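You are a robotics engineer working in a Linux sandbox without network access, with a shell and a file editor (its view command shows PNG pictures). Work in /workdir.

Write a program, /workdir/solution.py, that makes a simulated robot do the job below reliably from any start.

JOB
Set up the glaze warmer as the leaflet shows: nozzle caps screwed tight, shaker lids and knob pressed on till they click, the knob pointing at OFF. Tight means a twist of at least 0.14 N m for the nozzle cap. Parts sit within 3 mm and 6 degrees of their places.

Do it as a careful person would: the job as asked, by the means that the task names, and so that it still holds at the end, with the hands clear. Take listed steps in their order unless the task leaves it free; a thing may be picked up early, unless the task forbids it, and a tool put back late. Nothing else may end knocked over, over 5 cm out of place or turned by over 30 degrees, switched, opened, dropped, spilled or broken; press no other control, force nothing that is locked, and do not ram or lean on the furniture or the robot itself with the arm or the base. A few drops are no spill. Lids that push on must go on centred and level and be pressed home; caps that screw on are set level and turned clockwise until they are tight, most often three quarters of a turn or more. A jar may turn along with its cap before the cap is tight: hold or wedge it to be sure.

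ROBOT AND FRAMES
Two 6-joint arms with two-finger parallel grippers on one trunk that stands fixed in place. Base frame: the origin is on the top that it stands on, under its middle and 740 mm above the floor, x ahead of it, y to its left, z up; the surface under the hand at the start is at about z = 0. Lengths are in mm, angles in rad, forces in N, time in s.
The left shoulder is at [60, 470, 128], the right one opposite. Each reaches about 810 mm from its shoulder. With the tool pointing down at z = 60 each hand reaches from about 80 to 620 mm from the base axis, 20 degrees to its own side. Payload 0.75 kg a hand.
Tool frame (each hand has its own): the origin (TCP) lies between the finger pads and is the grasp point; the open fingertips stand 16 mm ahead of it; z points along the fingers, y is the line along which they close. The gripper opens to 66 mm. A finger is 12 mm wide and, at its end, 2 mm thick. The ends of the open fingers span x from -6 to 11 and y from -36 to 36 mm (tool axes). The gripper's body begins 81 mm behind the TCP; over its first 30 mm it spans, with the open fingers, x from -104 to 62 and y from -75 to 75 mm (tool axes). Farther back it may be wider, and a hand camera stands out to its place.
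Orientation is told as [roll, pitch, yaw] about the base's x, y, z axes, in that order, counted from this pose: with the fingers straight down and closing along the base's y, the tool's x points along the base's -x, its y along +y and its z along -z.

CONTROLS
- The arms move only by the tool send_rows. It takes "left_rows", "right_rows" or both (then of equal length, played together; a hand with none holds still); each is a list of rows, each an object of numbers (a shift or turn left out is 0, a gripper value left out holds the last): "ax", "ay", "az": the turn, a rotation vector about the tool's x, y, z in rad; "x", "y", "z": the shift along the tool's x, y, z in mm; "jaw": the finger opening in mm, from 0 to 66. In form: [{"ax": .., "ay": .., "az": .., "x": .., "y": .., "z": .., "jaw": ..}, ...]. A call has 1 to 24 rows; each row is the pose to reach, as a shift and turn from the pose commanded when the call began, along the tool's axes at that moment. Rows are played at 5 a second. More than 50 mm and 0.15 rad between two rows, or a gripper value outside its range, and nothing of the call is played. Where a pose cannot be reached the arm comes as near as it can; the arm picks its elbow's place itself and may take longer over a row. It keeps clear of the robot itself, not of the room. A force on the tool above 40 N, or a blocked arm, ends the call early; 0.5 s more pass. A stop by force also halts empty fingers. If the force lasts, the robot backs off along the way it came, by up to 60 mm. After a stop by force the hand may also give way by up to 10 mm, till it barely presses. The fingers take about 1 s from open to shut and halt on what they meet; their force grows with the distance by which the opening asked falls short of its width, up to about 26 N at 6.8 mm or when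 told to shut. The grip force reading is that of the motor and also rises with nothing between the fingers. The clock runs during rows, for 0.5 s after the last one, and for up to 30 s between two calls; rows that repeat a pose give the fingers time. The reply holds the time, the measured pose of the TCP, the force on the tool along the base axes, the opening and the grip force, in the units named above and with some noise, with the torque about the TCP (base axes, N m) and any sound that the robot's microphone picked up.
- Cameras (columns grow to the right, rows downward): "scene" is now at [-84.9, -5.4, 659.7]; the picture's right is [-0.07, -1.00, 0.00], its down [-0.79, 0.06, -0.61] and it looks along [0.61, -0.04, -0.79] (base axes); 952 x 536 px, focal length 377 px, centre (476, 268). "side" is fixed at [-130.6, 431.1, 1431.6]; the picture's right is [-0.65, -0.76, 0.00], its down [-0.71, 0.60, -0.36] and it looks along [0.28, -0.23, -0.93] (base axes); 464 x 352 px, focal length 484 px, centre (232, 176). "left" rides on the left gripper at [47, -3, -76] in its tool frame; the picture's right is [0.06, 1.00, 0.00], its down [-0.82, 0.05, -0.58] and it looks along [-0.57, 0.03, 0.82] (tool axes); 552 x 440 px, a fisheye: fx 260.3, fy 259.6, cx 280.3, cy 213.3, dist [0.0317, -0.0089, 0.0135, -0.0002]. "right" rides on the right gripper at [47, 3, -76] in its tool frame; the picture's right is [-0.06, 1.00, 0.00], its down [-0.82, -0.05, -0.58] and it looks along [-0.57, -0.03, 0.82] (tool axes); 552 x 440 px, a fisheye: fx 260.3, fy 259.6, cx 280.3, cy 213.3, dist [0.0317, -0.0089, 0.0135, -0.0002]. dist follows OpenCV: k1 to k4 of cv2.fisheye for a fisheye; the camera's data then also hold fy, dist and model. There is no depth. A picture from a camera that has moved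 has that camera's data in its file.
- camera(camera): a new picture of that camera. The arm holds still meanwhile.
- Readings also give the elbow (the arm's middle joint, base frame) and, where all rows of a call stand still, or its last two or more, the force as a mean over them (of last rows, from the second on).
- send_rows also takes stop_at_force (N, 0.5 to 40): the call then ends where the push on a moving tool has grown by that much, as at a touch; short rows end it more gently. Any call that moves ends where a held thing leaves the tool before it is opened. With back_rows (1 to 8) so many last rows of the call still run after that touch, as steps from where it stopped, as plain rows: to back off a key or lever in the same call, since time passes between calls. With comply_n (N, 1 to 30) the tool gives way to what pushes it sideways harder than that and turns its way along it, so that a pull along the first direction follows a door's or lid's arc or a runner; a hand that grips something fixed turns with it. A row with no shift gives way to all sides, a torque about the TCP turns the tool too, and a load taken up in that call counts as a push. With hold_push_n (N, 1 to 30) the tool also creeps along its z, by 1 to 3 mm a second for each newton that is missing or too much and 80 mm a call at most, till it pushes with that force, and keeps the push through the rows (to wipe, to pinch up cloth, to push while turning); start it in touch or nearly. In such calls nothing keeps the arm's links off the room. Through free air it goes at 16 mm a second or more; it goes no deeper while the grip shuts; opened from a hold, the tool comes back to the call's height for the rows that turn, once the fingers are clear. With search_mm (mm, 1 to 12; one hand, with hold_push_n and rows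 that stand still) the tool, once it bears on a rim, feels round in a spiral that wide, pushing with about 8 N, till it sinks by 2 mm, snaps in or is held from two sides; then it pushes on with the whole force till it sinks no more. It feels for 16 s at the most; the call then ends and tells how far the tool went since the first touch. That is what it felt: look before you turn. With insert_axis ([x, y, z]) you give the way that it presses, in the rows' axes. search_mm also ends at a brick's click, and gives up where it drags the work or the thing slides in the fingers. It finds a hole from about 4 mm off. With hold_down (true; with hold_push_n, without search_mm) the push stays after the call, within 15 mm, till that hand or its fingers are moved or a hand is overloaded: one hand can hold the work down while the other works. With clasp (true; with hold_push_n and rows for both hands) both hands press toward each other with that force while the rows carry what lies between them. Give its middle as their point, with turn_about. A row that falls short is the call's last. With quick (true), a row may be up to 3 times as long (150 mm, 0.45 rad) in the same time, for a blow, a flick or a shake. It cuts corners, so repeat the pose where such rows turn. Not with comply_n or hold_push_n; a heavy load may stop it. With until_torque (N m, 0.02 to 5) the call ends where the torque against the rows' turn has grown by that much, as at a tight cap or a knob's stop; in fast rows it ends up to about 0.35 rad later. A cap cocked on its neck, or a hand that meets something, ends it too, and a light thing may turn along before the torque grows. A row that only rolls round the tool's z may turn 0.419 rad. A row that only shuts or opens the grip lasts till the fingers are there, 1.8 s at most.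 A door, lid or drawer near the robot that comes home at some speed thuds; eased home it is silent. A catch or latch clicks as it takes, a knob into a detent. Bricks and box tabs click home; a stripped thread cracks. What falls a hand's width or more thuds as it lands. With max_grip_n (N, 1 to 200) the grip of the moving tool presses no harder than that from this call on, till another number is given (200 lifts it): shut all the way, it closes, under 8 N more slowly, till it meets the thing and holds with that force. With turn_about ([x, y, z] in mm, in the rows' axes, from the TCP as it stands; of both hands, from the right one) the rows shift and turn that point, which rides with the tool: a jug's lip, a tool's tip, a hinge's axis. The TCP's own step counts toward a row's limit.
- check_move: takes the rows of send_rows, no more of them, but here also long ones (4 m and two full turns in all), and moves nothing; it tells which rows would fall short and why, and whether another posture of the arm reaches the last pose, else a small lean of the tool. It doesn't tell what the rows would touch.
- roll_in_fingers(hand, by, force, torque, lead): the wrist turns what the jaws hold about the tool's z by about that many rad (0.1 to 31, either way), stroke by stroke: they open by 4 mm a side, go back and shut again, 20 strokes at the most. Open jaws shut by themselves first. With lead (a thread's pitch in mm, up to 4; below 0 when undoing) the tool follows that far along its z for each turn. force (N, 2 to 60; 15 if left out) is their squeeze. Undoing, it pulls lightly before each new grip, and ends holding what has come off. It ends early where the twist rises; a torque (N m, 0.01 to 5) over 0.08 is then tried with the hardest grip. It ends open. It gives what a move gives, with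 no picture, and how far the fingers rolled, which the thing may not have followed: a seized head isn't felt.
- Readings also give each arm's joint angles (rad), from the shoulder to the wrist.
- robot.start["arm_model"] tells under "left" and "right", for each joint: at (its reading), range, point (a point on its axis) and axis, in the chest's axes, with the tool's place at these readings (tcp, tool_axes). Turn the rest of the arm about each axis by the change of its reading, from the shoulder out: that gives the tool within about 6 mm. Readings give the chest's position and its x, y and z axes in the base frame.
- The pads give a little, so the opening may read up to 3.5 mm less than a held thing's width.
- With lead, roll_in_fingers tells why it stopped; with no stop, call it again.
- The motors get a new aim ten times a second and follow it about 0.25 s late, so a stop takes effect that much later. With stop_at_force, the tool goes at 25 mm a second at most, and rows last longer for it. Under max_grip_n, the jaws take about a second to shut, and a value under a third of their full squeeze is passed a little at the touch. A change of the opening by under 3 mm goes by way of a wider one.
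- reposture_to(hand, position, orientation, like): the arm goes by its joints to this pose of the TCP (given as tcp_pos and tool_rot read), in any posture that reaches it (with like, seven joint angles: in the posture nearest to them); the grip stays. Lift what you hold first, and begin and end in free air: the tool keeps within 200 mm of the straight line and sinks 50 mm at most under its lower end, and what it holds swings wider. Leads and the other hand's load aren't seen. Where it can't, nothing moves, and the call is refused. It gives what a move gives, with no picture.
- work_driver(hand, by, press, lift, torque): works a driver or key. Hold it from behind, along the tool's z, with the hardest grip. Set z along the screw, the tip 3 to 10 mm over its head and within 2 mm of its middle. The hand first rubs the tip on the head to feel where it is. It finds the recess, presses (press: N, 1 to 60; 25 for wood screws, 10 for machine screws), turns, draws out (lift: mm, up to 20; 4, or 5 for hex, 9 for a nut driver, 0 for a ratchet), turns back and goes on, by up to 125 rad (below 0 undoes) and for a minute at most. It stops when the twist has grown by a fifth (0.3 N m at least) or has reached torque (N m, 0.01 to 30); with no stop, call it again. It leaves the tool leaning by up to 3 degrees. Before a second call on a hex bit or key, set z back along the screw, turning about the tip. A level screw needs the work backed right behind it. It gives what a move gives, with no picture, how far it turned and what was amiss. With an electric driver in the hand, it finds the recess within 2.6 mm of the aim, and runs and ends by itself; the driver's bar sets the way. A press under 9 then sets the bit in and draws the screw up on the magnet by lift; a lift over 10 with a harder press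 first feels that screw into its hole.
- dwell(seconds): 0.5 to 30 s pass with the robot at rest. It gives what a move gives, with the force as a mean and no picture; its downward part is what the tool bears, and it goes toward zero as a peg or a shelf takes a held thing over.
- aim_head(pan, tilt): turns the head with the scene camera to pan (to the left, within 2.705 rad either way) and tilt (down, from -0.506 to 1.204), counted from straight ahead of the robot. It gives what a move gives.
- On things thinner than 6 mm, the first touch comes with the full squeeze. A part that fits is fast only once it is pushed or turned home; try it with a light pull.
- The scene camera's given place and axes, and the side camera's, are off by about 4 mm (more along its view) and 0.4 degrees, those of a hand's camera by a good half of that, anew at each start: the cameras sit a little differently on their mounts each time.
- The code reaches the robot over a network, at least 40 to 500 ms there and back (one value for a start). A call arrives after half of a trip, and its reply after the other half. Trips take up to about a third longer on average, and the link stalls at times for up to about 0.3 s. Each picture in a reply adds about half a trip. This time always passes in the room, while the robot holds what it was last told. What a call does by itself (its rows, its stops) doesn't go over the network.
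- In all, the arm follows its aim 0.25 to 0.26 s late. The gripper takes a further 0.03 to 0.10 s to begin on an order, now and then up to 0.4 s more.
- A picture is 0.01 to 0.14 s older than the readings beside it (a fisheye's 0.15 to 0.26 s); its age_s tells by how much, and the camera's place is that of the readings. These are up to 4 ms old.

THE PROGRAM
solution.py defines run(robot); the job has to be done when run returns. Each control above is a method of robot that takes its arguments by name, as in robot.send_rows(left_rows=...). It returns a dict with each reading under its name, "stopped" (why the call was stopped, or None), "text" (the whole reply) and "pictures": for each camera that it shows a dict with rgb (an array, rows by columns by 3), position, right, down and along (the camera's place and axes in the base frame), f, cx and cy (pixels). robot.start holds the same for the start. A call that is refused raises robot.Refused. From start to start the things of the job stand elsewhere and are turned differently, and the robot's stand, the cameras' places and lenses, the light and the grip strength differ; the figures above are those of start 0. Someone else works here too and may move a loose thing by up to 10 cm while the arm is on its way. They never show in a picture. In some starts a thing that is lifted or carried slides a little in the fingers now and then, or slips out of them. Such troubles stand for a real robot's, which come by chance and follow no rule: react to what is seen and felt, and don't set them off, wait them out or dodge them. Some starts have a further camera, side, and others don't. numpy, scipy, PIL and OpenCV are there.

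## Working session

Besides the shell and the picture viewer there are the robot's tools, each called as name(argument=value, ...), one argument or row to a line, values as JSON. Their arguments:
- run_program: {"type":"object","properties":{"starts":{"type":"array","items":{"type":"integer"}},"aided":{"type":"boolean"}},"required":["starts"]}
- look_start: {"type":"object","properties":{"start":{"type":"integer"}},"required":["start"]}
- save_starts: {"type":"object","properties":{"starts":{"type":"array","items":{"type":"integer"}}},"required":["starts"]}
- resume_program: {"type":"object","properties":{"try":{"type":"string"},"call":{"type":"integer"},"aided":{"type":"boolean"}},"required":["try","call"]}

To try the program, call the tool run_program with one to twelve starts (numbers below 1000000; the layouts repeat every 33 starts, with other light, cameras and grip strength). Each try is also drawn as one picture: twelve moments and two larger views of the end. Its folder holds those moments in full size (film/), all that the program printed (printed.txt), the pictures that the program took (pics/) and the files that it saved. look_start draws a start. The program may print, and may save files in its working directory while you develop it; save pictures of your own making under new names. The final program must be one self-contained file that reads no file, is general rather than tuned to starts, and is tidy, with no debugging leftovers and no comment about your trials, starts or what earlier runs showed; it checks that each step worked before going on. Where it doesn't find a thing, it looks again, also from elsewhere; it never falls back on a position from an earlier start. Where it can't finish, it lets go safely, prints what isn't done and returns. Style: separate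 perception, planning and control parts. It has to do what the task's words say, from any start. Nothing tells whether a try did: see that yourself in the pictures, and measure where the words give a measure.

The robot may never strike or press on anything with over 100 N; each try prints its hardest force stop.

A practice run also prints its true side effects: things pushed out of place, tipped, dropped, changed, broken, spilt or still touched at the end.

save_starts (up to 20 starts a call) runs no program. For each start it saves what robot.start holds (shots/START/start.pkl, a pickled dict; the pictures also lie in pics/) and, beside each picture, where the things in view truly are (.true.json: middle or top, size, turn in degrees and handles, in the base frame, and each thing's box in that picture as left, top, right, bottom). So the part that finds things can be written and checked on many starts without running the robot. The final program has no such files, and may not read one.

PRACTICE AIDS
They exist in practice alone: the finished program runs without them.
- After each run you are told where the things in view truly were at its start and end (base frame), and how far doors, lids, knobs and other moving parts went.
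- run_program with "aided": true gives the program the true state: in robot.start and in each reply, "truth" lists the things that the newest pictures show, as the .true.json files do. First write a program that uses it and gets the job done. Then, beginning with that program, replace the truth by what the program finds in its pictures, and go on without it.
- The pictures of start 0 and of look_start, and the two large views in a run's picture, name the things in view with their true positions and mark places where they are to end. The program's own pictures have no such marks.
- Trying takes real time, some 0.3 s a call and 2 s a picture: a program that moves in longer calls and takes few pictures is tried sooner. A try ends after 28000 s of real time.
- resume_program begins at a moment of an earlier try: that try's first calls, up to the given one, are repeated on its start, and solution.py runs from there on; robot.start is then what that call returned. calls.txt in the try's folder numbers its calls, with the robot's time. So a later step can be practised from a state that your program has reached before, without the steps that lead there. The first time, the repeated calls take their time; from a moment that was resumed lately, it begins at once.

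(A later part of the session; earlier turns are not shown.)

View /workdir/v/m0.png

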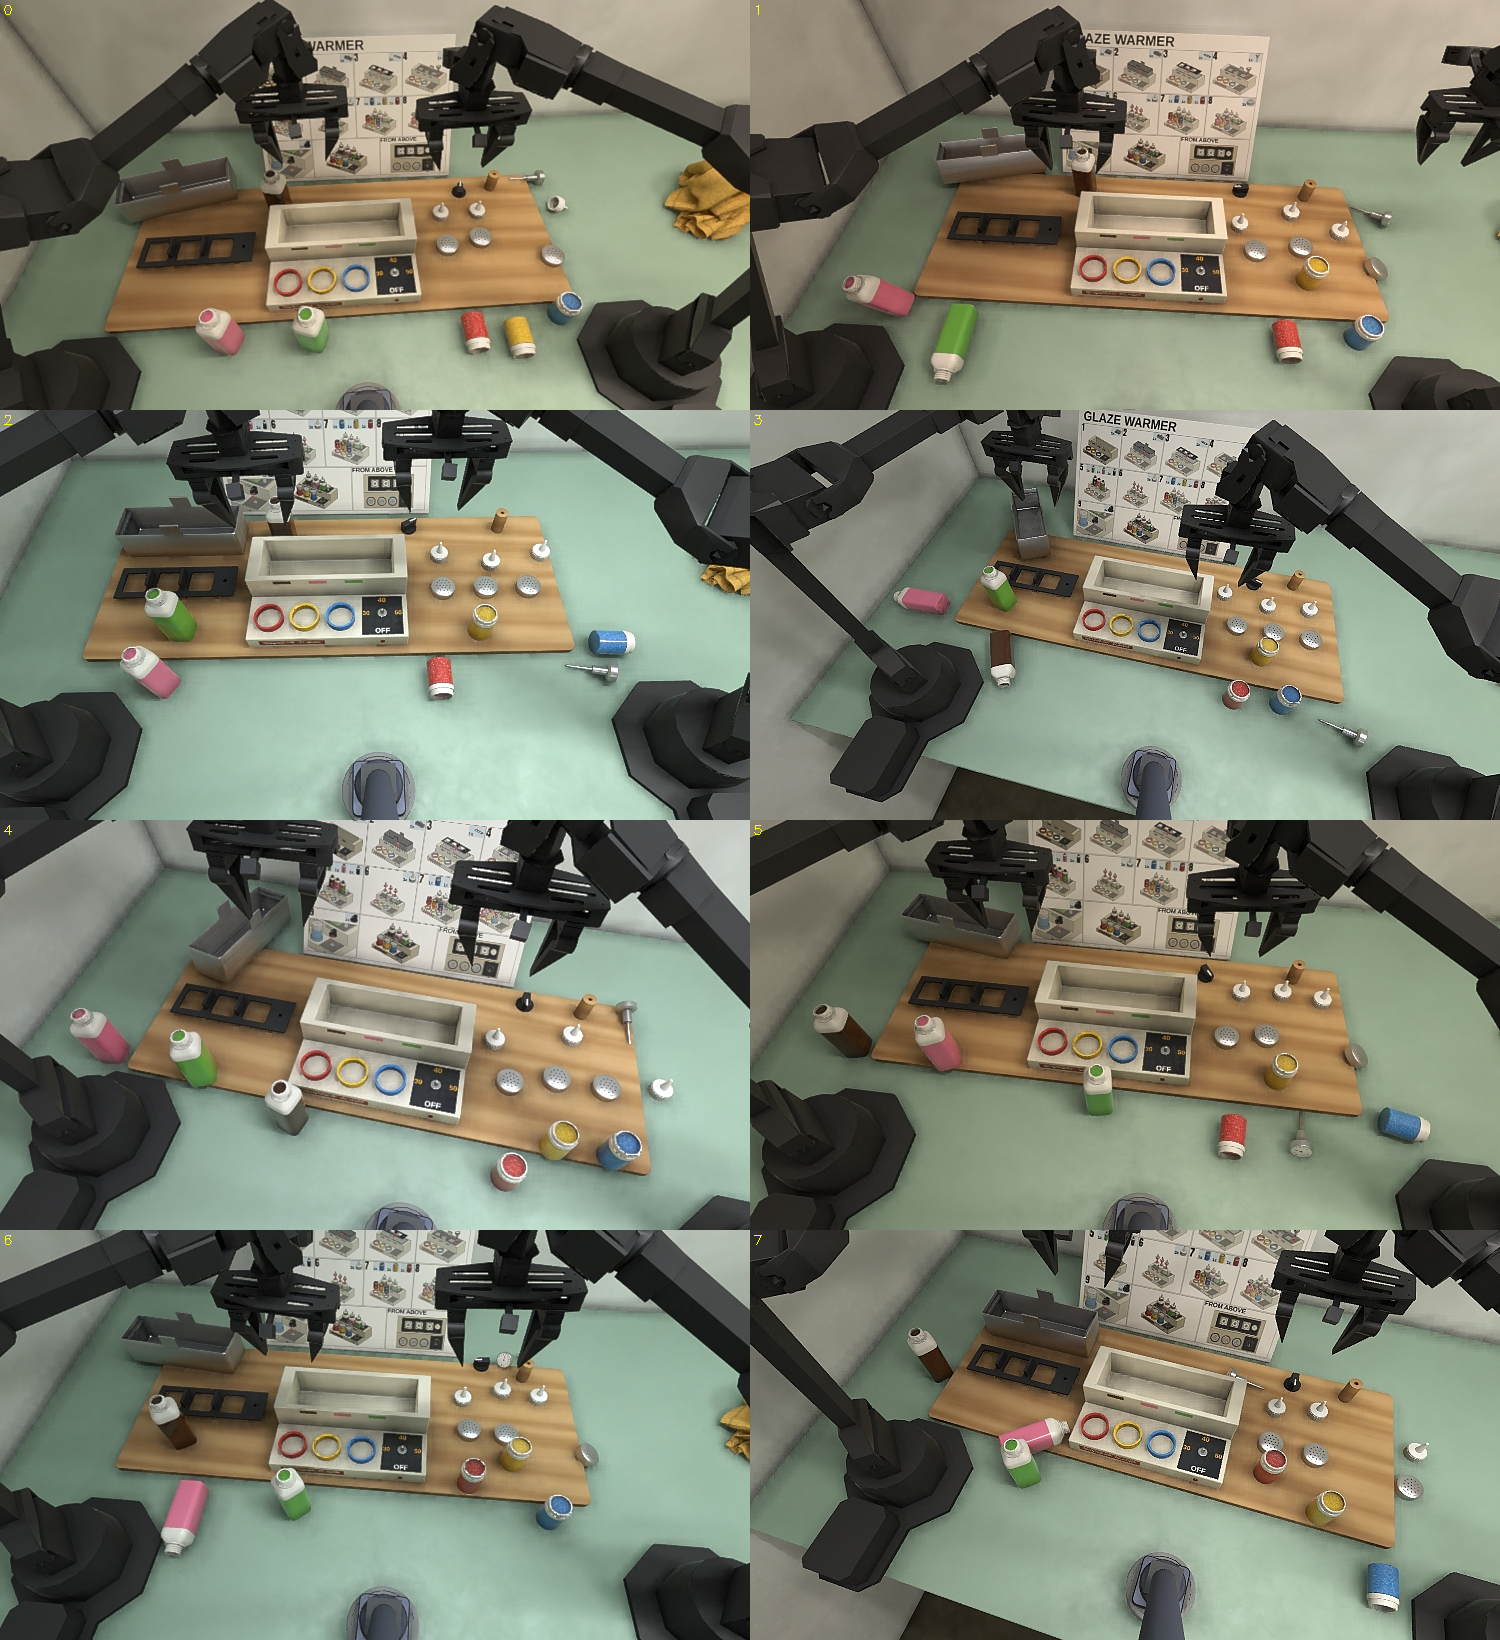

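View /workdir/v/m1.png

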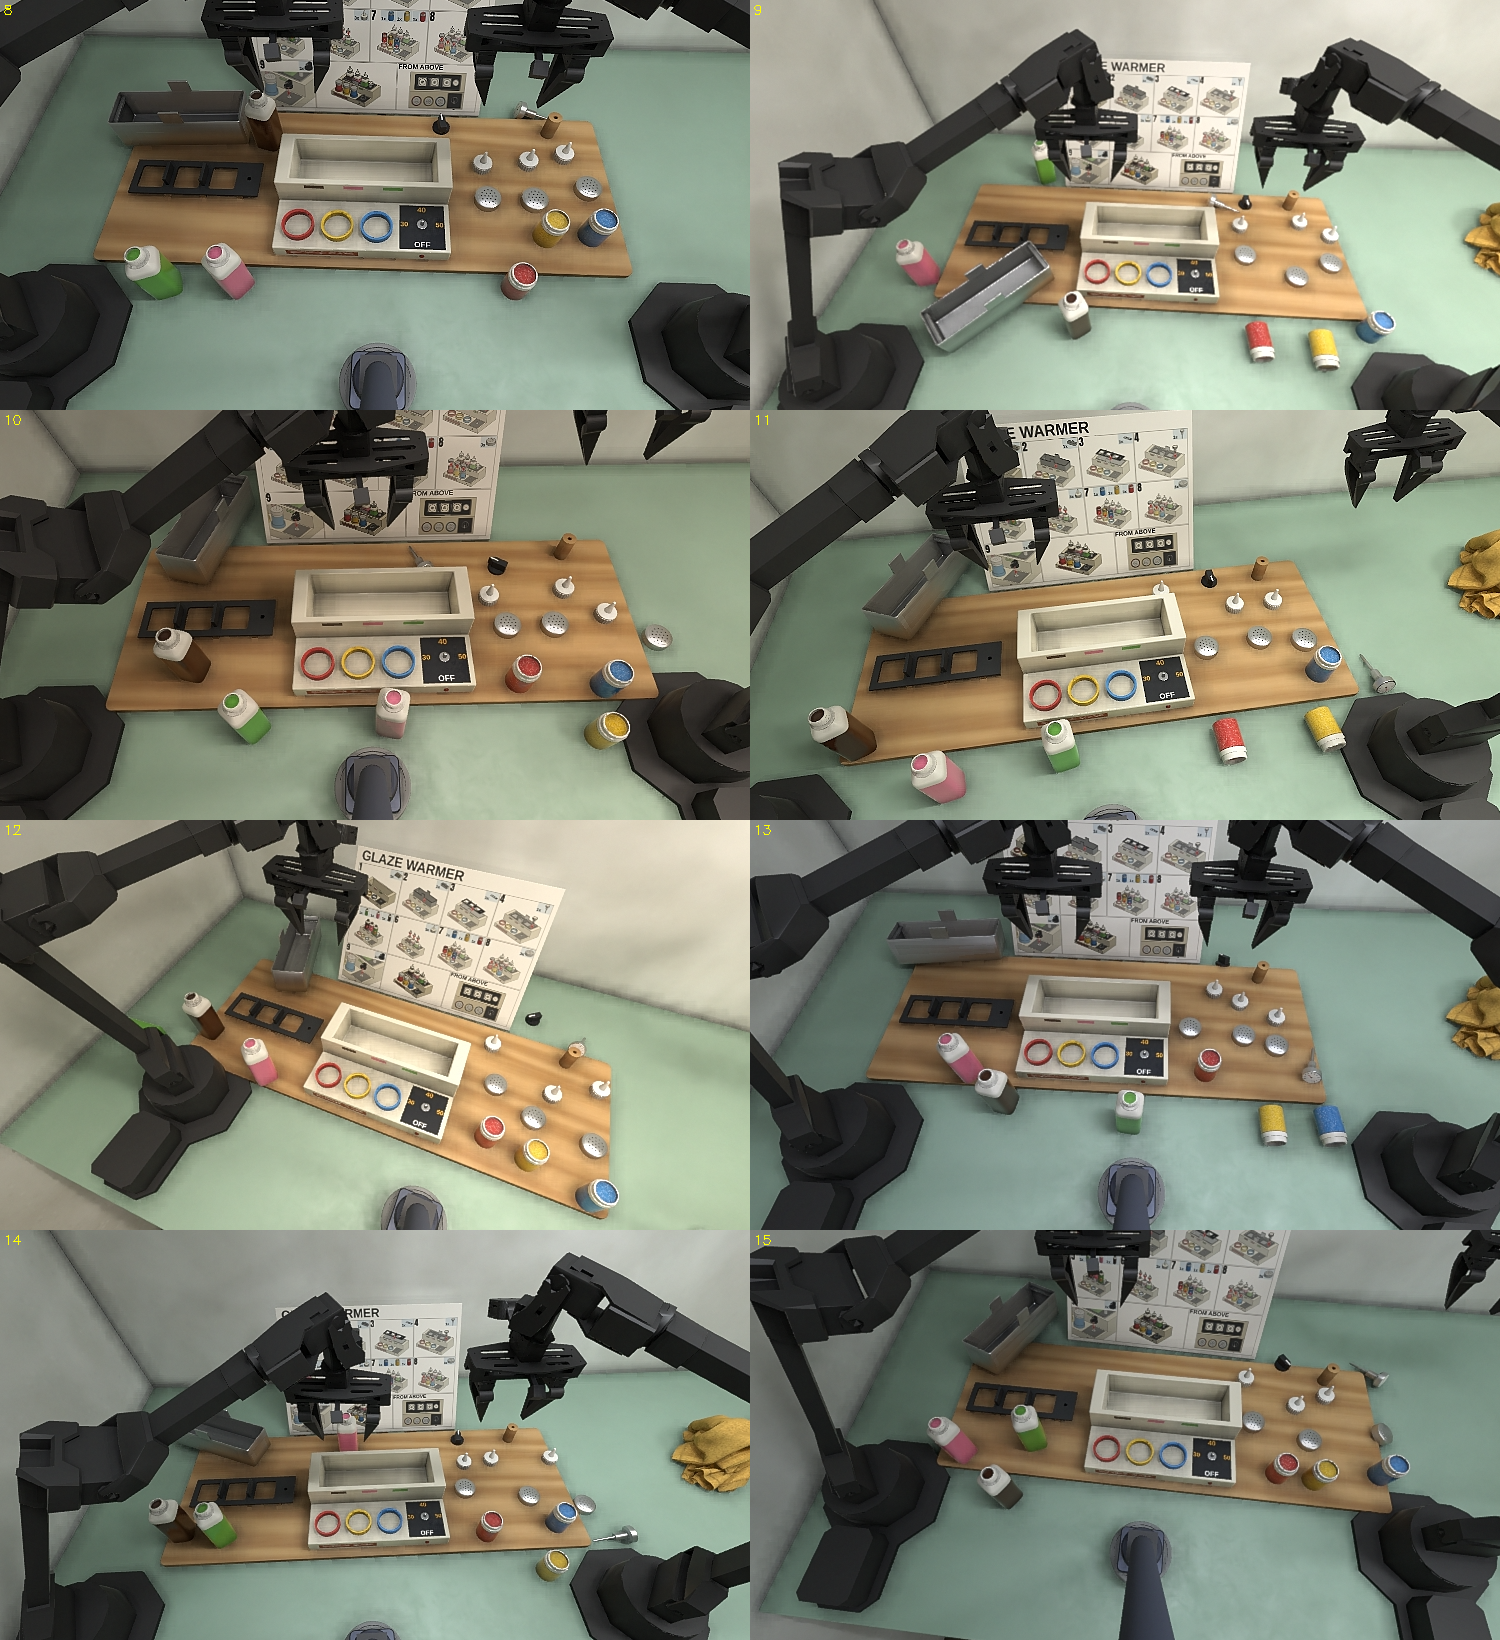

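View /workdir/v/m2.png

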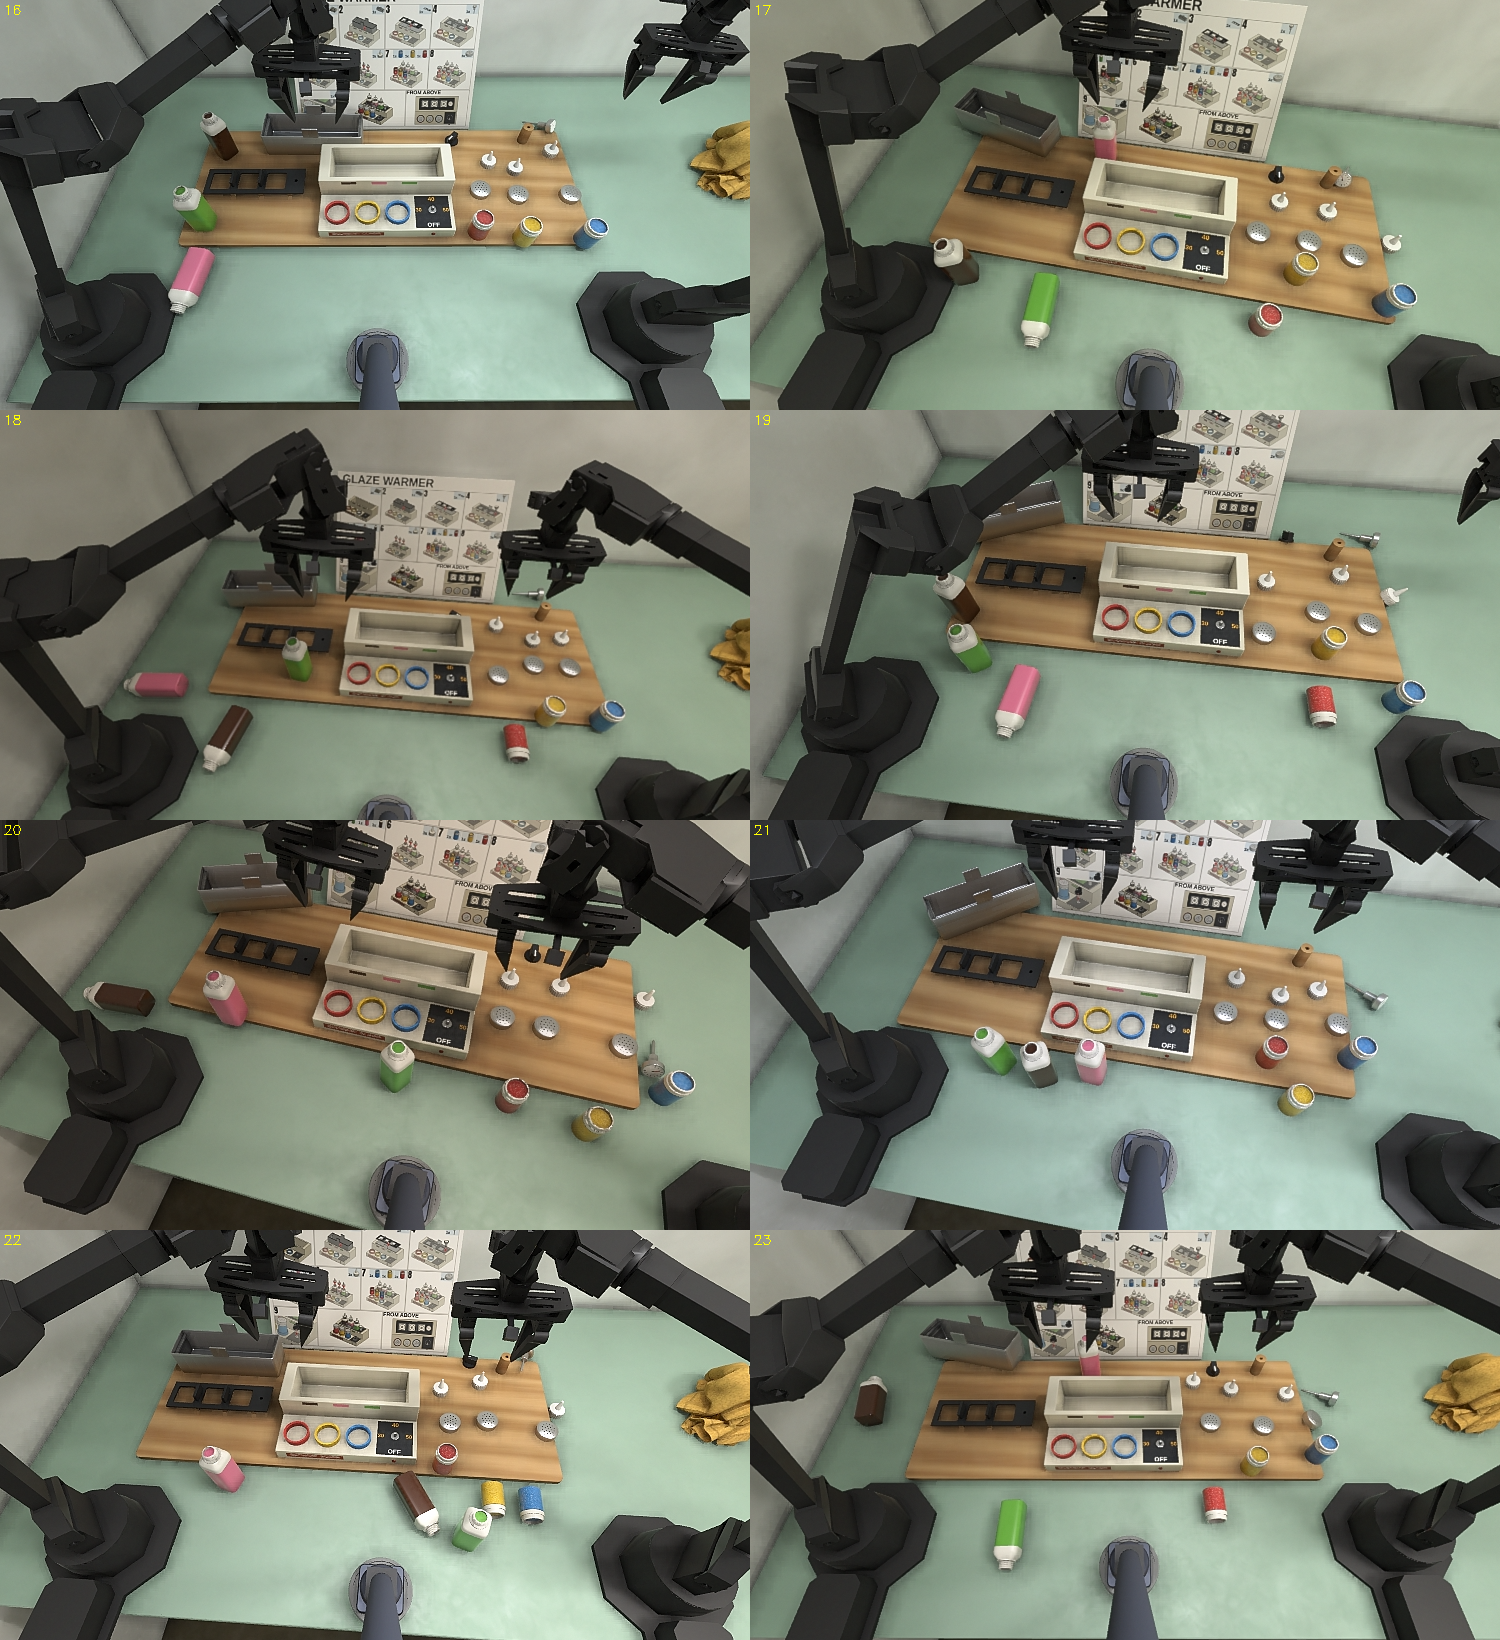

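View /workdir/v/m3.png

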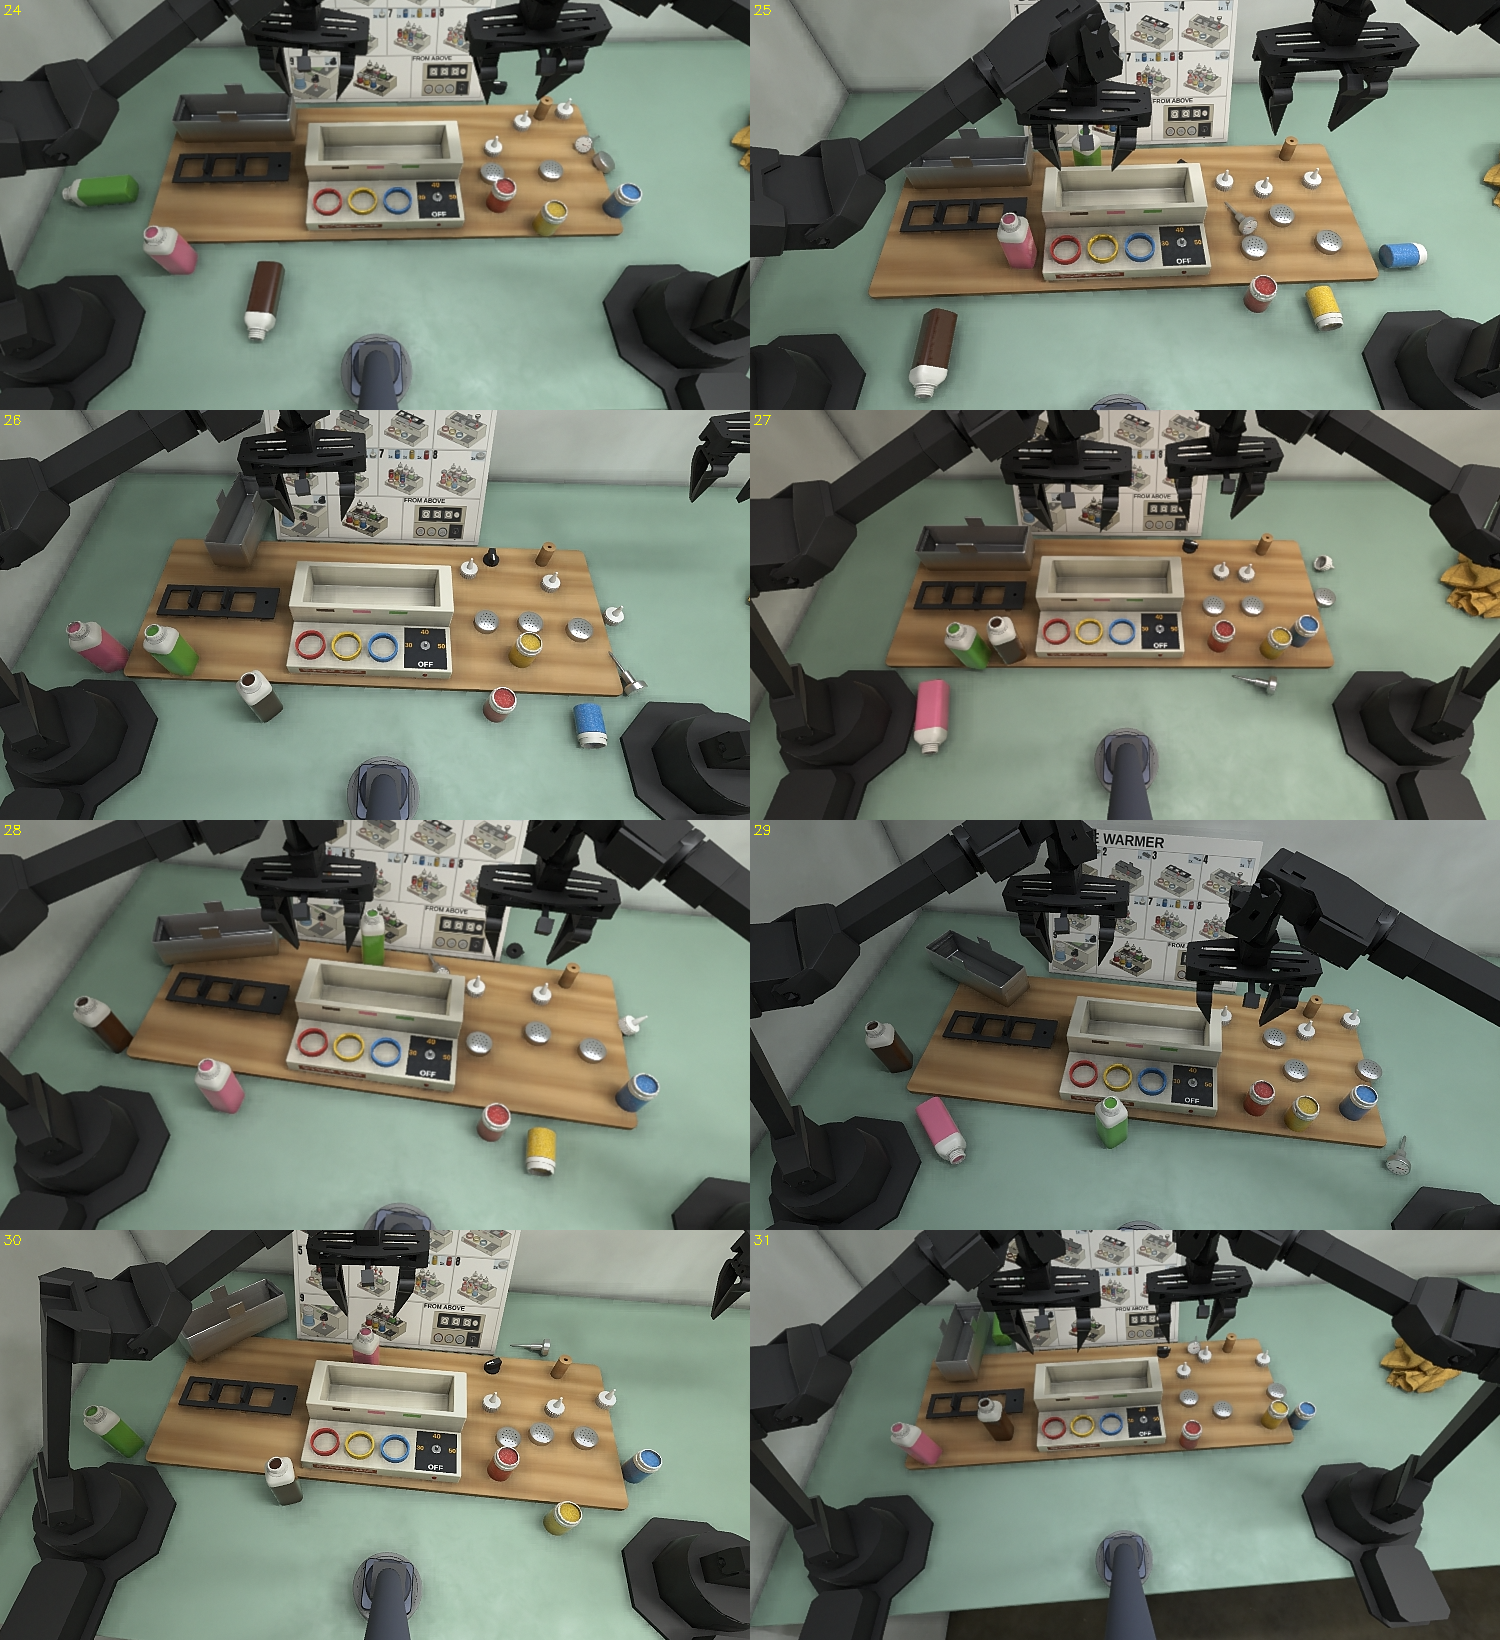

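```bash
cd /workdir; cat > dev/truth.py <<'E'
import json,glob
def things(k):
    out={}
    for f in sorted(glob.glob(f'/workdir/shots/{k}/pics/*.true.json')):
        for t in json.load(open(f))['things']:
            out[(t['name'],tuple(t['centre']))]=t
    return list(out.values())
if __name__=='__main__':
    import collections
    by=collections.defaultdict(list)
    for k in range(40):
        for t in things(k): by[t['name']].append((k,t))
    for n,l in by.items():
        print(n, {tuple(t['size']) for k,t in l}, {a for k,t in l for a in t}-{'name','centre','size','yaw','tilt','foot_top_z','box'})
        print('  '+' '.join(f"{k}:{t['centre'][0]:.0f},{t['centre'][1]:.0f},{t['centre'][2]:.0f}"+(f"/y{t['yaw']:.0f}" if n in('water insert','well plate','heat knob') else '')+(f"/T{t['tilt']}" if t['tilt']>1 else '') for k,t in l if k<35 and (n not in('nozzle cap','shaker lid') or t['tilt']>1)))
E
python3 dev/truth.py
```

```text
water insert {(223.0, 76.0, 86.0)} set()
  0:461,375,55/y-77 1:549,332,53/y106/T9 2:475,365,55/y-90 3:537,434,54/y29/T6 4:488,407,54/y167/T6 5:529,427,55/y-99 6:499,451,55/y-96 7:425,365,55/y-90 8:432,357,55/y93 9:215,270,55/y-47/T7 10:457,287,53/y166/T5 11:499,308,53/y156/T5 12:461,453,53/y-162/T5 13:493,426,53/y-81/T13 14:465,346,55/y68 15:446,320,54/y157/T5 16:488,143,55/y89 17:470,389,55/y-104 18:505,332,55/y-85 19:519,345,55/y-66 20:516,430,55/y110 21:469,420,55/y128 22:475,365,55/y-90 23:509,373,51/y-105/T8 24:475,265,55/y-90 25:475,265,55/y-90 26:519,306,52/y-4/T5 27:425,315,55/y-90 28:488,420,55/y-74 29:511,407,55/y65 30:498,371,53/y-43/T6 31:555,360,53/y-180/T5 32:496,409,55/y89 33:461,375,55/y-77 34:549,332,53/y106/T9
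well plate {(215.0, 67.0, 22.0)} set()
  0:320,315,31/y-90 1:370,265,31/y-90 2:370,365,31/y-90 3:370,365,31/y-90 4:320,365,31/y-90 5:370,365,31/y-90 6:370,365,31/y-90 7:320,365,31/y-90 8:320,315,31/y-90 9:370,265,31/y-90 10:270,265,31/y-90 11:320,265,31/y-90 12:270,415,31/y-90 13:320,365,31/y-90 14:320,265,31/y-90 15:270,265,31/y-90 16:370,265,31/y-90 17:320,315,31/y-90 18:370,265,31/y-90 19:370,265,31/y-90 20:370,365,31/y-90 21:320,365,31/y-90 22:370,365,31/y-90 23:320,315,31/y-90 24:370,265,31/y-90 25:370,265,31/y-90 26:320,315,31/y-90 27:320,315,31/y-90 28:370,365,31/y-90 29:370,315,31/y-90 30:320,315,31/y-90 31:370,315,31/y-90 32:370,315,31/y-90 33:320,315,31/y-90 34:370,265,31/y-90
chocolate glaze bottle {(42.0, 42.0, 118.0)} set()
  0:411,160,71 1:484,119,71 2:463,171,71 3:152,343,21/T90 4:143,198,59 5:243,534,59 6:289,392,71 7:274,531,59 8:409,205,71 9:181,107,59 10:183,274,71 11:196,369,71 12:191,523,71 13:142,232,59 14:234,370,71 15:79,249,59 16:460,349,71 17:127,353,59 18:124,315,21/T90 19:271,371,71 20:200,582,21/T90 21:121,195,59 22:154,-60,21/T90 23:357,575,21/T90 24:110,175,21/T90 25:121,267,26/T90 26:129,194,59 27:196,211,71 28:249,529,59 29:280,488,59 30:142,181,59 31:290,246,71 32:237,395,71 33:411,160,71 34:484,119,71
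strawberry glaze bottle {(42.0, 42.0, 118.0)} set()
  0:141,230,59 1:194,425,63/T16 2:176,350,59 3:248,595,21/T90 4:196,537,59 5:235,359,71 6:135,336,21/T90 7:178,274,33/T90 8:142,218,59 9:269,430,59 10:93,-29,59 11:117,229,59 12:142,357,71 13:195,306,71 14:431,40,71 15:151,353,71 16:143,347,21/T90 17:430,159,71 18:221,508,21/T90 19:105,225,21/T90 20:224,362,71 21:141,111,59 22:185,298,59 23:434,88,71 24:184,325,59 25:281,154,71 26:202,476,59 27:73,329,21/T90 28:172,298,59 29:149,343,21/T90 30:406,79,71 31:247,399,71 32:256,214,71 33:141,230,59 34:194,425,63/T16
pandan glaze bottle {(42.0, 42.0, 118.0)} set()
  0:134,84,59 1:137,293,21/T90 2:270,335,71 3:291,401,71 4:185,363,71 5:191,86,59 6:178,161,59 7:117,270,59 8:136,324,59 9:569,243,59 10:93,175,59 11:137,58,59 12:125,672,21/T90 13:119,9,59 14:222,287,71 15:189,221,71 16:271,353,71 17:82,197,21/T90 18:283,208,71 19:179,320,59 20:179,53,59 21:132,277,59 22:103,-145,59 23:57,214,21/T90 24:321,501,21/T90 25:461,44,71 26:195,347,71 27:185,276,71 28:501,117,71 29:188,66,59 30:201,492,59 31:624,281,21/T90 32:464,-7,71 33:134,84,59 34:137,293,21/T90
red sugar shaker {(40.0, 40.0, 60.0)} set()
  0:121,-190,20/T90 1:170,-251,20/T90 2:169,-103,20/T90 3:182,-130,30 4:125,-132,30 5:155,-127,20/T90 6:242,-131,42 7:239,-125,42 8:149,-205,30 9:164,-222,20/T90 10:152,-227,42 11:119,-196,20/T90 12:180,-79,42 13:217,-125,42 14:205,-235,42 15:172,-237,42 16:247,-205,42 17:131,-170,30 18:166,-234,20/T90 19:156,-284,20/T90 20:185,-134,30 21:217,-188,42 22:239,-108,42 23:113,-162,20/T90 24:284,-225,42 25:192,-227,30 26:139,-178,30 27:217,-175,42 28:188,-117,30 29:267,-175,42 30:217,-175,42 31:238,-157,42 32:183,-216,30 33:121,-190,20/T90 34:170,-251,20/T90
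yellow sugar shaker {(40.0, 40.0, 60.0)} set()
  0:107,-263,20/T90 1:290,-311,42 2:260,-180,42 3:282,-178,42 4:182,-198,42 5:267,-203,42 6:291,-210,42 7:193,-218,42 8:232,-262,42 9:156,-332,20/T90 10:68,-333,30 11:116,-349,20/T90 12:167,-153,42 13:121,-233,20/T90 14:129,-335,30 15:167,-303,42 16:232,-293,42 17:227,-227,42 18:227,-303,42 19:267,-303,42 20:169,-257,30 21:143,-231,30 22:171,-197,20/T90 23:194,-244,42 24:237,-300,42 25:168,-325,20/T90 26:231,-228,42 27:203,-273,42 28:157,-188,20/T90 29:247,-243,42 30:136,-268,30 31:273,-347,42 32:267,-253,42 33:107,-263,20/T90 34:290,-311,42
blue sugar shaker {(40.0, 40.0, 60.0)} set()
  0:148,-353,30 1:190,-375,30 2:229,-398,20/T90 3:193,-221,30 4:185,-281,42 5:208,-394,20/T90 6:193,-265,30 7:102,-317,20/T90 8:236,-335,42 9:199,-431,30 10:141,-356,42 11:217,-381,42 12:141,-257,42 13:125,-330,20/T90 14:217,-381,42 15:190,-425,42 16:228,-415,42 17:198,-373,42 18:227,-410,42 19:185,-417,30 20:260,-379,30 21:242,-332,42 22:166,-266,20/T90 23:220,-381,42 24:269,-434,42 25:257,-488,20/T90 26:114,-317,20/T90 27:228,-328,42 28:265,-330,42 29:280,-341,42 30:244,-412,30 31:273,-412,30 32:187,-359,30 33:148,-353,30 34:190,-375,30
dial thermometer {(33.0, 33.0, 77.0)} set()
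  0:464,-387,15/T88 1:463,-482,10/T78 2:186,-354,10/T77 3:168,-328,10/T77 4:434,-327,22/T77 5:183,-237,10/T78 6:551,-235,16/T67 7:418,-63,22/T77 8:491,-288,10/T77 9:480,-198,22/T77 10:385,-88,22/T77 11:209,-480,10/T77 12:456,-227,16/T67 13:245,-323,22/T77 14:185,-486,10/T77 15:433,-447,10/T78 16:546,-397,16/T67 17:479,-342,17/T69 18:580,-336,10/T77 19:564,-424,10/T78 20:328,-368,10/T78 21:395,-375,10/T77 22:521,-304,20/T96 23:380,-434,10/T78 24:425,-437,17/T69 25:351,-223,22/T77 26:212,-396,15/T88 27:143,-231,10/T78 28:498,-4,22/T77 29:217,-410,10/T78 30:518,-253,10/T78 31:524,-222,17/T69 32:457,-76,22/T77 33:464,-387,15/T88 34:463,-482,10/T78
nozzle cap {(33.0, 33.0, 42.0)} set()
  0:384,-442,12/T117 19:403,-458,26/T27 27:409,-439,11/T117 28:413,-359,26/T27 33:384,-442,12/T117
shaker lid {(43.0, 43.0, 16.0)} set()
  1:323,-447,17/T28 5:330,-345,18/T32 6:319,-349,17/T26 15:279,-448,17/T27 23:308,-400,16/T25 24:372,-448,17/T28 34:323,-447,17/T28
heat knob {(32.0, 35.0, 21.0)} set()
  0:436,-228,23/y78 1:502,-214,23/y-175 2:501,-72,23/y29 3:477,-159,23/y-25 4:443,-150,23/y-90 5:481,-81,23/y-60 6:522,-167,23/y-173 7:444,-150,23/y-90 8:454,-105,23/y96 9:493,-250,23/y-90 10:369,-228,23/y149 11:443,-250,23/y-90 12:493,-124,11/y-144 13:493,-179,17/y113/T31 14:449,-225,23/y82 15:426,-268,23/y-56 16:492,-179,23/y-132 17:444,-200,23/y-90 18:470,-138,23/y-37 19:541,-264,17/y103/T37 20:494,-151,23/y-90 21:397,-37,23/y180 22:513,-177,23/y159 23:444,-200,23/y-90 24:586,-282,11/y171 25:464,-142,23/y-46 26:443,-200,23/y-90 27:453,-142,23/y-23 28:570,-161,11/y157/T121 29:575,-225,11/y-91 30:446,-170,23/y-152 31:495,-135,23/y-8 32:489,-223,23/y-104 33:436,-228,23/y78 34:502,-214,23/y-175
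```

```bash
cd /workdir; cat > dev/boxcam.py <<'E'
import json,pickle,numpy as np
from scipy.spatial.transform import Rotation as Ro
from scipy.optimize import least_squares
def proj(c,R,p,X):
    Y=(X-p)@R
    if c.get('model')=='fisheye':
        r=np.hypot(Y[:,0],Y[:,1]); th=np.arctan2(r,Y[:,2]); k=c['dist']
        d=th*(1+k[0]*th**2+k[1]*th**4+k[2]*th**6+k[3]*th**8)/np.maximum(r,1e-9)
        return np.c_[c['f']*Y[:,0]*d+c['cx'],c['fy']*Y[:,1]*d+c['cy']]
    return np.c_[c['f']*Y[:,0]/Y[:,2]+c['cx'],c['f']*Y[:,1]/Y[:,2]+c['cy']]
S=np.array([[a,b,c] for a in(-.5,.5) for b in(-.5,.5) for c in(-.5,.5)])
def fit(c,things):
    H,W=c['rgb'].shape[:2]
    R0=np.array([c['right'],c['down'],c['along']]).T; p0=np.array(c['position'],float)
    ts=[t for t in things if t['tilt']==0]
    Xs=[(S*t['size'])@Ro.from_euler('z',t['yaw'],degrees=True).as_matrix().T+t['centre'] for t in ts]
    def res(x):
        R=Ro.from_rotvec(x[:3]).as_matrix()@R0; o=[]
        for t,X in zip(ts,Xs):
            u=proj(c,R,p0+x[3:],X); b=np.array(t['box'],float)
            ok=(b>1)&(b<np.array([W,H,W,H])-2)
            if ok.all(): o+=list(np.r_[u.min(0),u.max(0)]-b)
        return np.r_[o,x[:3]*0.1,x[3:]*0.001]
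    r=least_squares(res,np.zeros(6),loss='soft_l1',x_scale=[.01]*3+[3]*3)
    return Ro.from_rotvec(r.x[:3]).as_matrix()@R0,p0+r.x[3:],r.x,np.std(r.fun),(len(r.fun)-6)//4
if __name__=='__main__':
  np.set_printoptions(precision=1,suppress=True,linewidth=200)
  for k in list(range(14))+[33,34]:
    d=pickle.load(open(f'shots/{k}/start.pkl','rb')); s=f'{k} '
    for n in('scene','left','right'):
        c=d['pictures'][n]
        R,p,x,e,m=fit(c,json.load(open(f'shots/{k}/pics/000_{n}.true.json'))['things'])
        dp=x[3:]
        if n!='scene':
            t=np.array(d[n+'_tcp_pos']); dp=Ro.from_rotvec(x[:3]).apply(t-c['position'])+p-t
        s+=f"| {n} {np.degrees(x[:3])} {dp} e{e:.1f} n{m} "
    print(s)
  for k in range(40):
    d=pickle.load(open(f'shots/{k}/start.pkl','rb'));c=d['pictures']
    if k<12: print(k,list(c),c['scene']['position'],c['scene']['f'],c['scene']['rgb'].shape,c['left']['f'],c['left']['cx'],c['left']['cy'],c['left']['rgb'].shape,d['arm_model']['left']['point'][0],d['head pan, tilt'])
    for n in ('left',):
        R=Ro.from_euler('xyz',d[n+'_tool_rot']).as_matrix()@np.diag([-1,1,-1.])
        if k<20: print('    ',R.T@(c[n]['position']-np.array(d[n+'_tcp_pos'])),100*R.T@c[n]['along'])
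E
python3 dev/boxcam.py
```

```text
Traceback (most recent call last):
  File "/workdir/dev/boxcam.py", line 32, in <module>
    R,p,x,e,m=fit(c,json.load(open(f'shots/{k}/pics/000_{n}.true.json'))['things'])
              ~~~^^^^^^^^^^^^^^^^^^^^^^^^^^^^^^^^^^^^^^^^^^^^^^^^^^^^^^^^^^^^^^^^^^
  File "/workdir/dev/boxcam.py", line 24, in fit
    r=least_squares(res,np.zeros(6),loss='soft_l1',x_scale=[.01]*3+[3]*3)
  File "/workdir/dev/boxcam.py", line 20, in res
    u=proj(c,R,p0+x[3:],X); b=np.array(t['box'],float)
                                       ~^^^^^^^
KeyError: 'box'
```

```bash
cd /workdir; sed -i "s/if t\['tilt'\]==0\]/if t['tilt']==0 and 'box' in t]/" dev/boxcam.py; python3 dev/boxcam.py
```

```text
0 | scene [-0.   3.5 -0.2] [31.2  3.5 38. ] e3.5 n12 | left [ 0.4 -4.   1.9] [-13.6   1.6  11.8] e5.7 n8 | right [ 6.  13.1  1. ] [ 57.2 -27.4  20.6] e4.3 n7 
1 | scene [-2.1  1.7 -2.2] [11.8 42.  33. ] e3.8 n10 | left [ 1.8 -6.1 -1.3] [-19.    0.3   3.2] e4.1 n4 | right [-13.2  -3.2   0.5] [-19.8  51.8  73.3] e2.8 n6 
2 | scene [-0.1  3.1 -0.5] [23.7 13.2 44.2] e4.0 n13 | left [-0.6  0.1  0.7] [-5.3 -4.2 11.2] e5.3 n11 | right [ 3.9 -1.   2.6] [-14.   -6.3  11.1] e4.4 n8 
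3 | scene [ 0.7  4.  -0.2] [36.8  2.2 44.6] e3.3 n12 | left [-6.3 24.  -2.1] [ 80.7  17.8 -28.7] e3.7 n3 | right [6.  0.1 2.5] [-12.8 -19.3  17.9] e3.2 n7 
4 | scene [-0.9  5.1  0.1] [47.6 10.1 47.5] e4.3 n14 | left [0.6 0.7 2.3] [-15.9   5.7   4.6] e5.2 n8 | right [ 3.5  2.4 -1.3] [ 5.6 -8.5 19.7] e5.1 n9 
5 | scene [ 0.3  0.9 -0.2] [ 2.  -4.  24.6] e3.6 n12 | left [-1.7 -2.8 -0.2] [-15.6   1.8   3.5] e6.0 n7 | right [ 6.2 17.7  5.1] [ 95.4 -15.9  46.6] e5.4 n6 
6 | scene [ 0.6  2.6 -0.3] [19.3 -7.9 40.4] e3.8 n13 | left [ 0.8 -5.8 -4.6] [-6.3 -2.6  5.7] e6.5 n9 | right [ 6.5  4.6 -0.3] [  8.8 -51.3  26.8] e4.2 n9 
7 | scene [ 0.8 -0.  -0.2] [-9.  -0.6 13.5] e4.1 n13 | left [ 3.2 -2.4  0.9] [-9.7  4.6  3.7] e3.4 n9 | right [ 2.6  1.9 -1.4] [ 12.8 -12.4  18.3] e3.4 n7 
8 | scene [-0.6  3.3 -0.5] [30.2  8.6 32.1] e3.7 n15 | left [-0.4 -7.6  1.8] [-33.7   5.2   4.4] e5.6 n8 | right [-1.5 -5.   0.4] [-26.3   7.2  -4.3] e4.3 n9 
9 | scene [ 0.3  1.2 -0.3] [10.  -2.2 18.2] e3.1 n12 | left [0.6 0.2 2.3] [3.3 3.3 3.2] e5.1 n5 | right [ 3.5  6.2 -1.7] [ 12.5 -13.9  15.8] e3.9 n6 
10 | scene [-0.4  5.2 -0.2] [53.6  8.7 36.7] e4.4 n14 | left [-2.3 -5.8  2.2] [-20.9   3.3   0.9] e4.5 n6 | right [ 0.4  1.9 -0.2] [ 20.5 -35.4  21.4] e3.0 n7 
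11 | scene [0.7 5.2 0.1] [51.4 -3.5 42.1] e4.0 n12 | left [-2.5  6.5  0.9] [30.3 12.5 -0.1] e3.4 n4 | right [-10.7  -1.    1.7] [-11.2  31.   51.6] e4.1 n5 
12 | scene [-1.1  1.1 -0.8] [10.8 25.  23.3] e3.7 n13 | left [-0.9  0.9  0.8] [-6.6 10.6  3.3] e6.0 n4 | right [-14.5  -1.6  -1.9] [-10.4  45.5  64.8] e3.3 n3 
13 | scene [ 0.4  3.8 -0.3] [39.3 -2.8 33.5] e3.0 n11 | left [ 0.5 -9.6  2.6] [-37.9  12.9   8.3] e4.5 n5 | right [10.4  4.5  0.6] [  5.  -37.8  34.6] e3.0 n6 
33 | scene [ 0.6  3.6 -0.3] [36.8  7.3 36.6] e3.5 n12 | left [ 0.3 -4.   1.9] [-17.2   5.1   7.8] e7.3 n8 | right [2.  2.9 1.7] [12.8 -9.8 12.4] e2.9 n7 
34 | scene [-2.2  1.7 -2.1] [21.8 51.2 21.9] e4.0 n10 | left [ 2.1 -1.8 -1.1] [-0.7 -1.8 10.5] e4.3 n5 | right [-13.7  -1.3   0.8] [-8.8 67.1 68.6] e2.4 n6 
0 ['scene', 'right', 'left', 'side'] [-84.9  -5.4 659.7] 377.1 (536, 952, 3) 260.3 280.3 213.3 (440, 552, 3) [60.0, 470.0, -48.0] [-0.072, 0.918]
     [ 47.9  -3.  -74.8] [-57.4   3.4  81.8]
1 ['scene', 'right', 'left', 'side'] [-83.3   4.5 661.9] 400.5 (536, 952, 3) 260.3 280.3 213.3 (440, 552, 3) [60.0, 470.0, -48.0] [0.059, 0.888]
     [ 47.8  -2.4 -74.8] [-57.4   3.5  81.8]
2 ['scene', 'right', 'left', 'side'] [-91.7  -1.  651.5] 421.9 (536, 952, 3) 260.3 280.3 213.3 (440, 552, 3) [60.0, 470.0, -48.0] [-0.016, 1.031]
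     [ 47.6  -2.5 -75. ] [-57.3   3.4  81.9]
3 ['scene', 'right', 'left', 'side'] [-91.2  16.6 654.3] 335.0 (536, 952, 3) 260.3 280.3 213.3 (440, 552, 3) [60.0, 470.0, -48.0] [0.237, 0.993]
     [ 46.4  -2.1 -75.3] [-57.4   3.3  81.8]
4 ['scene', 'right', 'left', 'side'] [-89.4  15.1 655.8] 440.6 (536, 952, 3) 260.3 280.3 213.3 (440, 552, 3) [60.0, 470.0, -48.0] [0.211, 0.97]
     [ 46.3  -2.8 -74.8] [-57.3   3.5  81.9]
5 ['scene', 'right', 'left', 'side'] [-89.    9.  655.2] 423.8 (536, 952, 3) 260.3 280.3 213.3 (440, 552, 3) [60.0, 470.0, -48.0] [0.126, 0.979]
     [ 46.2  -3.4 -75.1] [-57.5   3.3  81.8]
6 ['scene', 'right', 'left', 'side'] [-89.8   6.2 653.9] 408.8 (536, 952, 3) 260.3 280.3 213.3 (440, 552, 3) [60.0, 470.0, -48.0] [0.089, 0.998]
     [ 46.9  -4.1 -75.1] [-57.3   3.6  81.9]
7 ['scene', 'right', 'left', 'side'] [-96.9  19.2 649.2] 399.2 (536, 952, 3) 260.3 280.3 213.3 (440, 552, 3) [60.0, 470.0, -48.0] [0.297, 1.066]
     [ 47.7  -2.7 -75. ] [-57.4   3.5  81.8]
8 ['scene', 'right', 'left', 'side'] [-92.5   2.2 650.8] 443.3 (536, 952, 3) 260.3 280.3 213.3 (440, 552, 3) [60.0, 470.0, -48.0] [0.033, 1.044]
     [ 47.8  -3.5 -74.7] [-57.5   3.3  81.7]
9 ['scene', 'right', 'left', 'side'] [-82.    4.5 663.7] 359.0 (536, 952, 3) 260.3 280.3 213.3 (440, 552, 3) [60.0, 470.0, -48.0] [0.058, 0.866]
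     [ 47.2  -3.2 -75.1] [-57.3   3.4  81.9]
10 ['scene', 'right', 'left', 'side'] [-93.1  -1.6 650.2] 436.7 (536, 952, 3) 260.3 280.3 213.3 (440, 552, 3) [60.0, 470.0, -48.0] [-0.024, 1.052]
     [ 46.2  -3.  -74.9] [-57.4   3.4  81.8]
11 ['scene', 'right', 'left', 'side'] [-86.4 -10.5 658.4] 421.0 (536, 952, 3) 260.3 280.3 213.3 (440, 552, 3) [60.0, 470.0, -48.0] [-0.141, 0.934]
     [ 47.6  -2.  -74.7] [-57.5   3.4  81.8]
     [ 46.2  -3.5 -74.9] [-57.3   3.3  81.9]
     [ 47.2  -1.8 -74.7] [-57.3   3.6  81.9]
     [ 47.4  -2.3 -75.1] [-57.4   3.4  81.8]
     [ 47.4  -2.3 -74.8] [-57.4   3.3  81.8]
     [ 46.8  -3.4 -75. ] [-57.3   3.5  81.9]
     [ 47.2  -2.  -75. ] [-57.5   3.5  81.8]
     [ 46.9  -2.2 -74.9] [-57.5   3.5  81.7]
     [ 47.6  -2.  -74.8] [-57.4   3.5  81.8]
```

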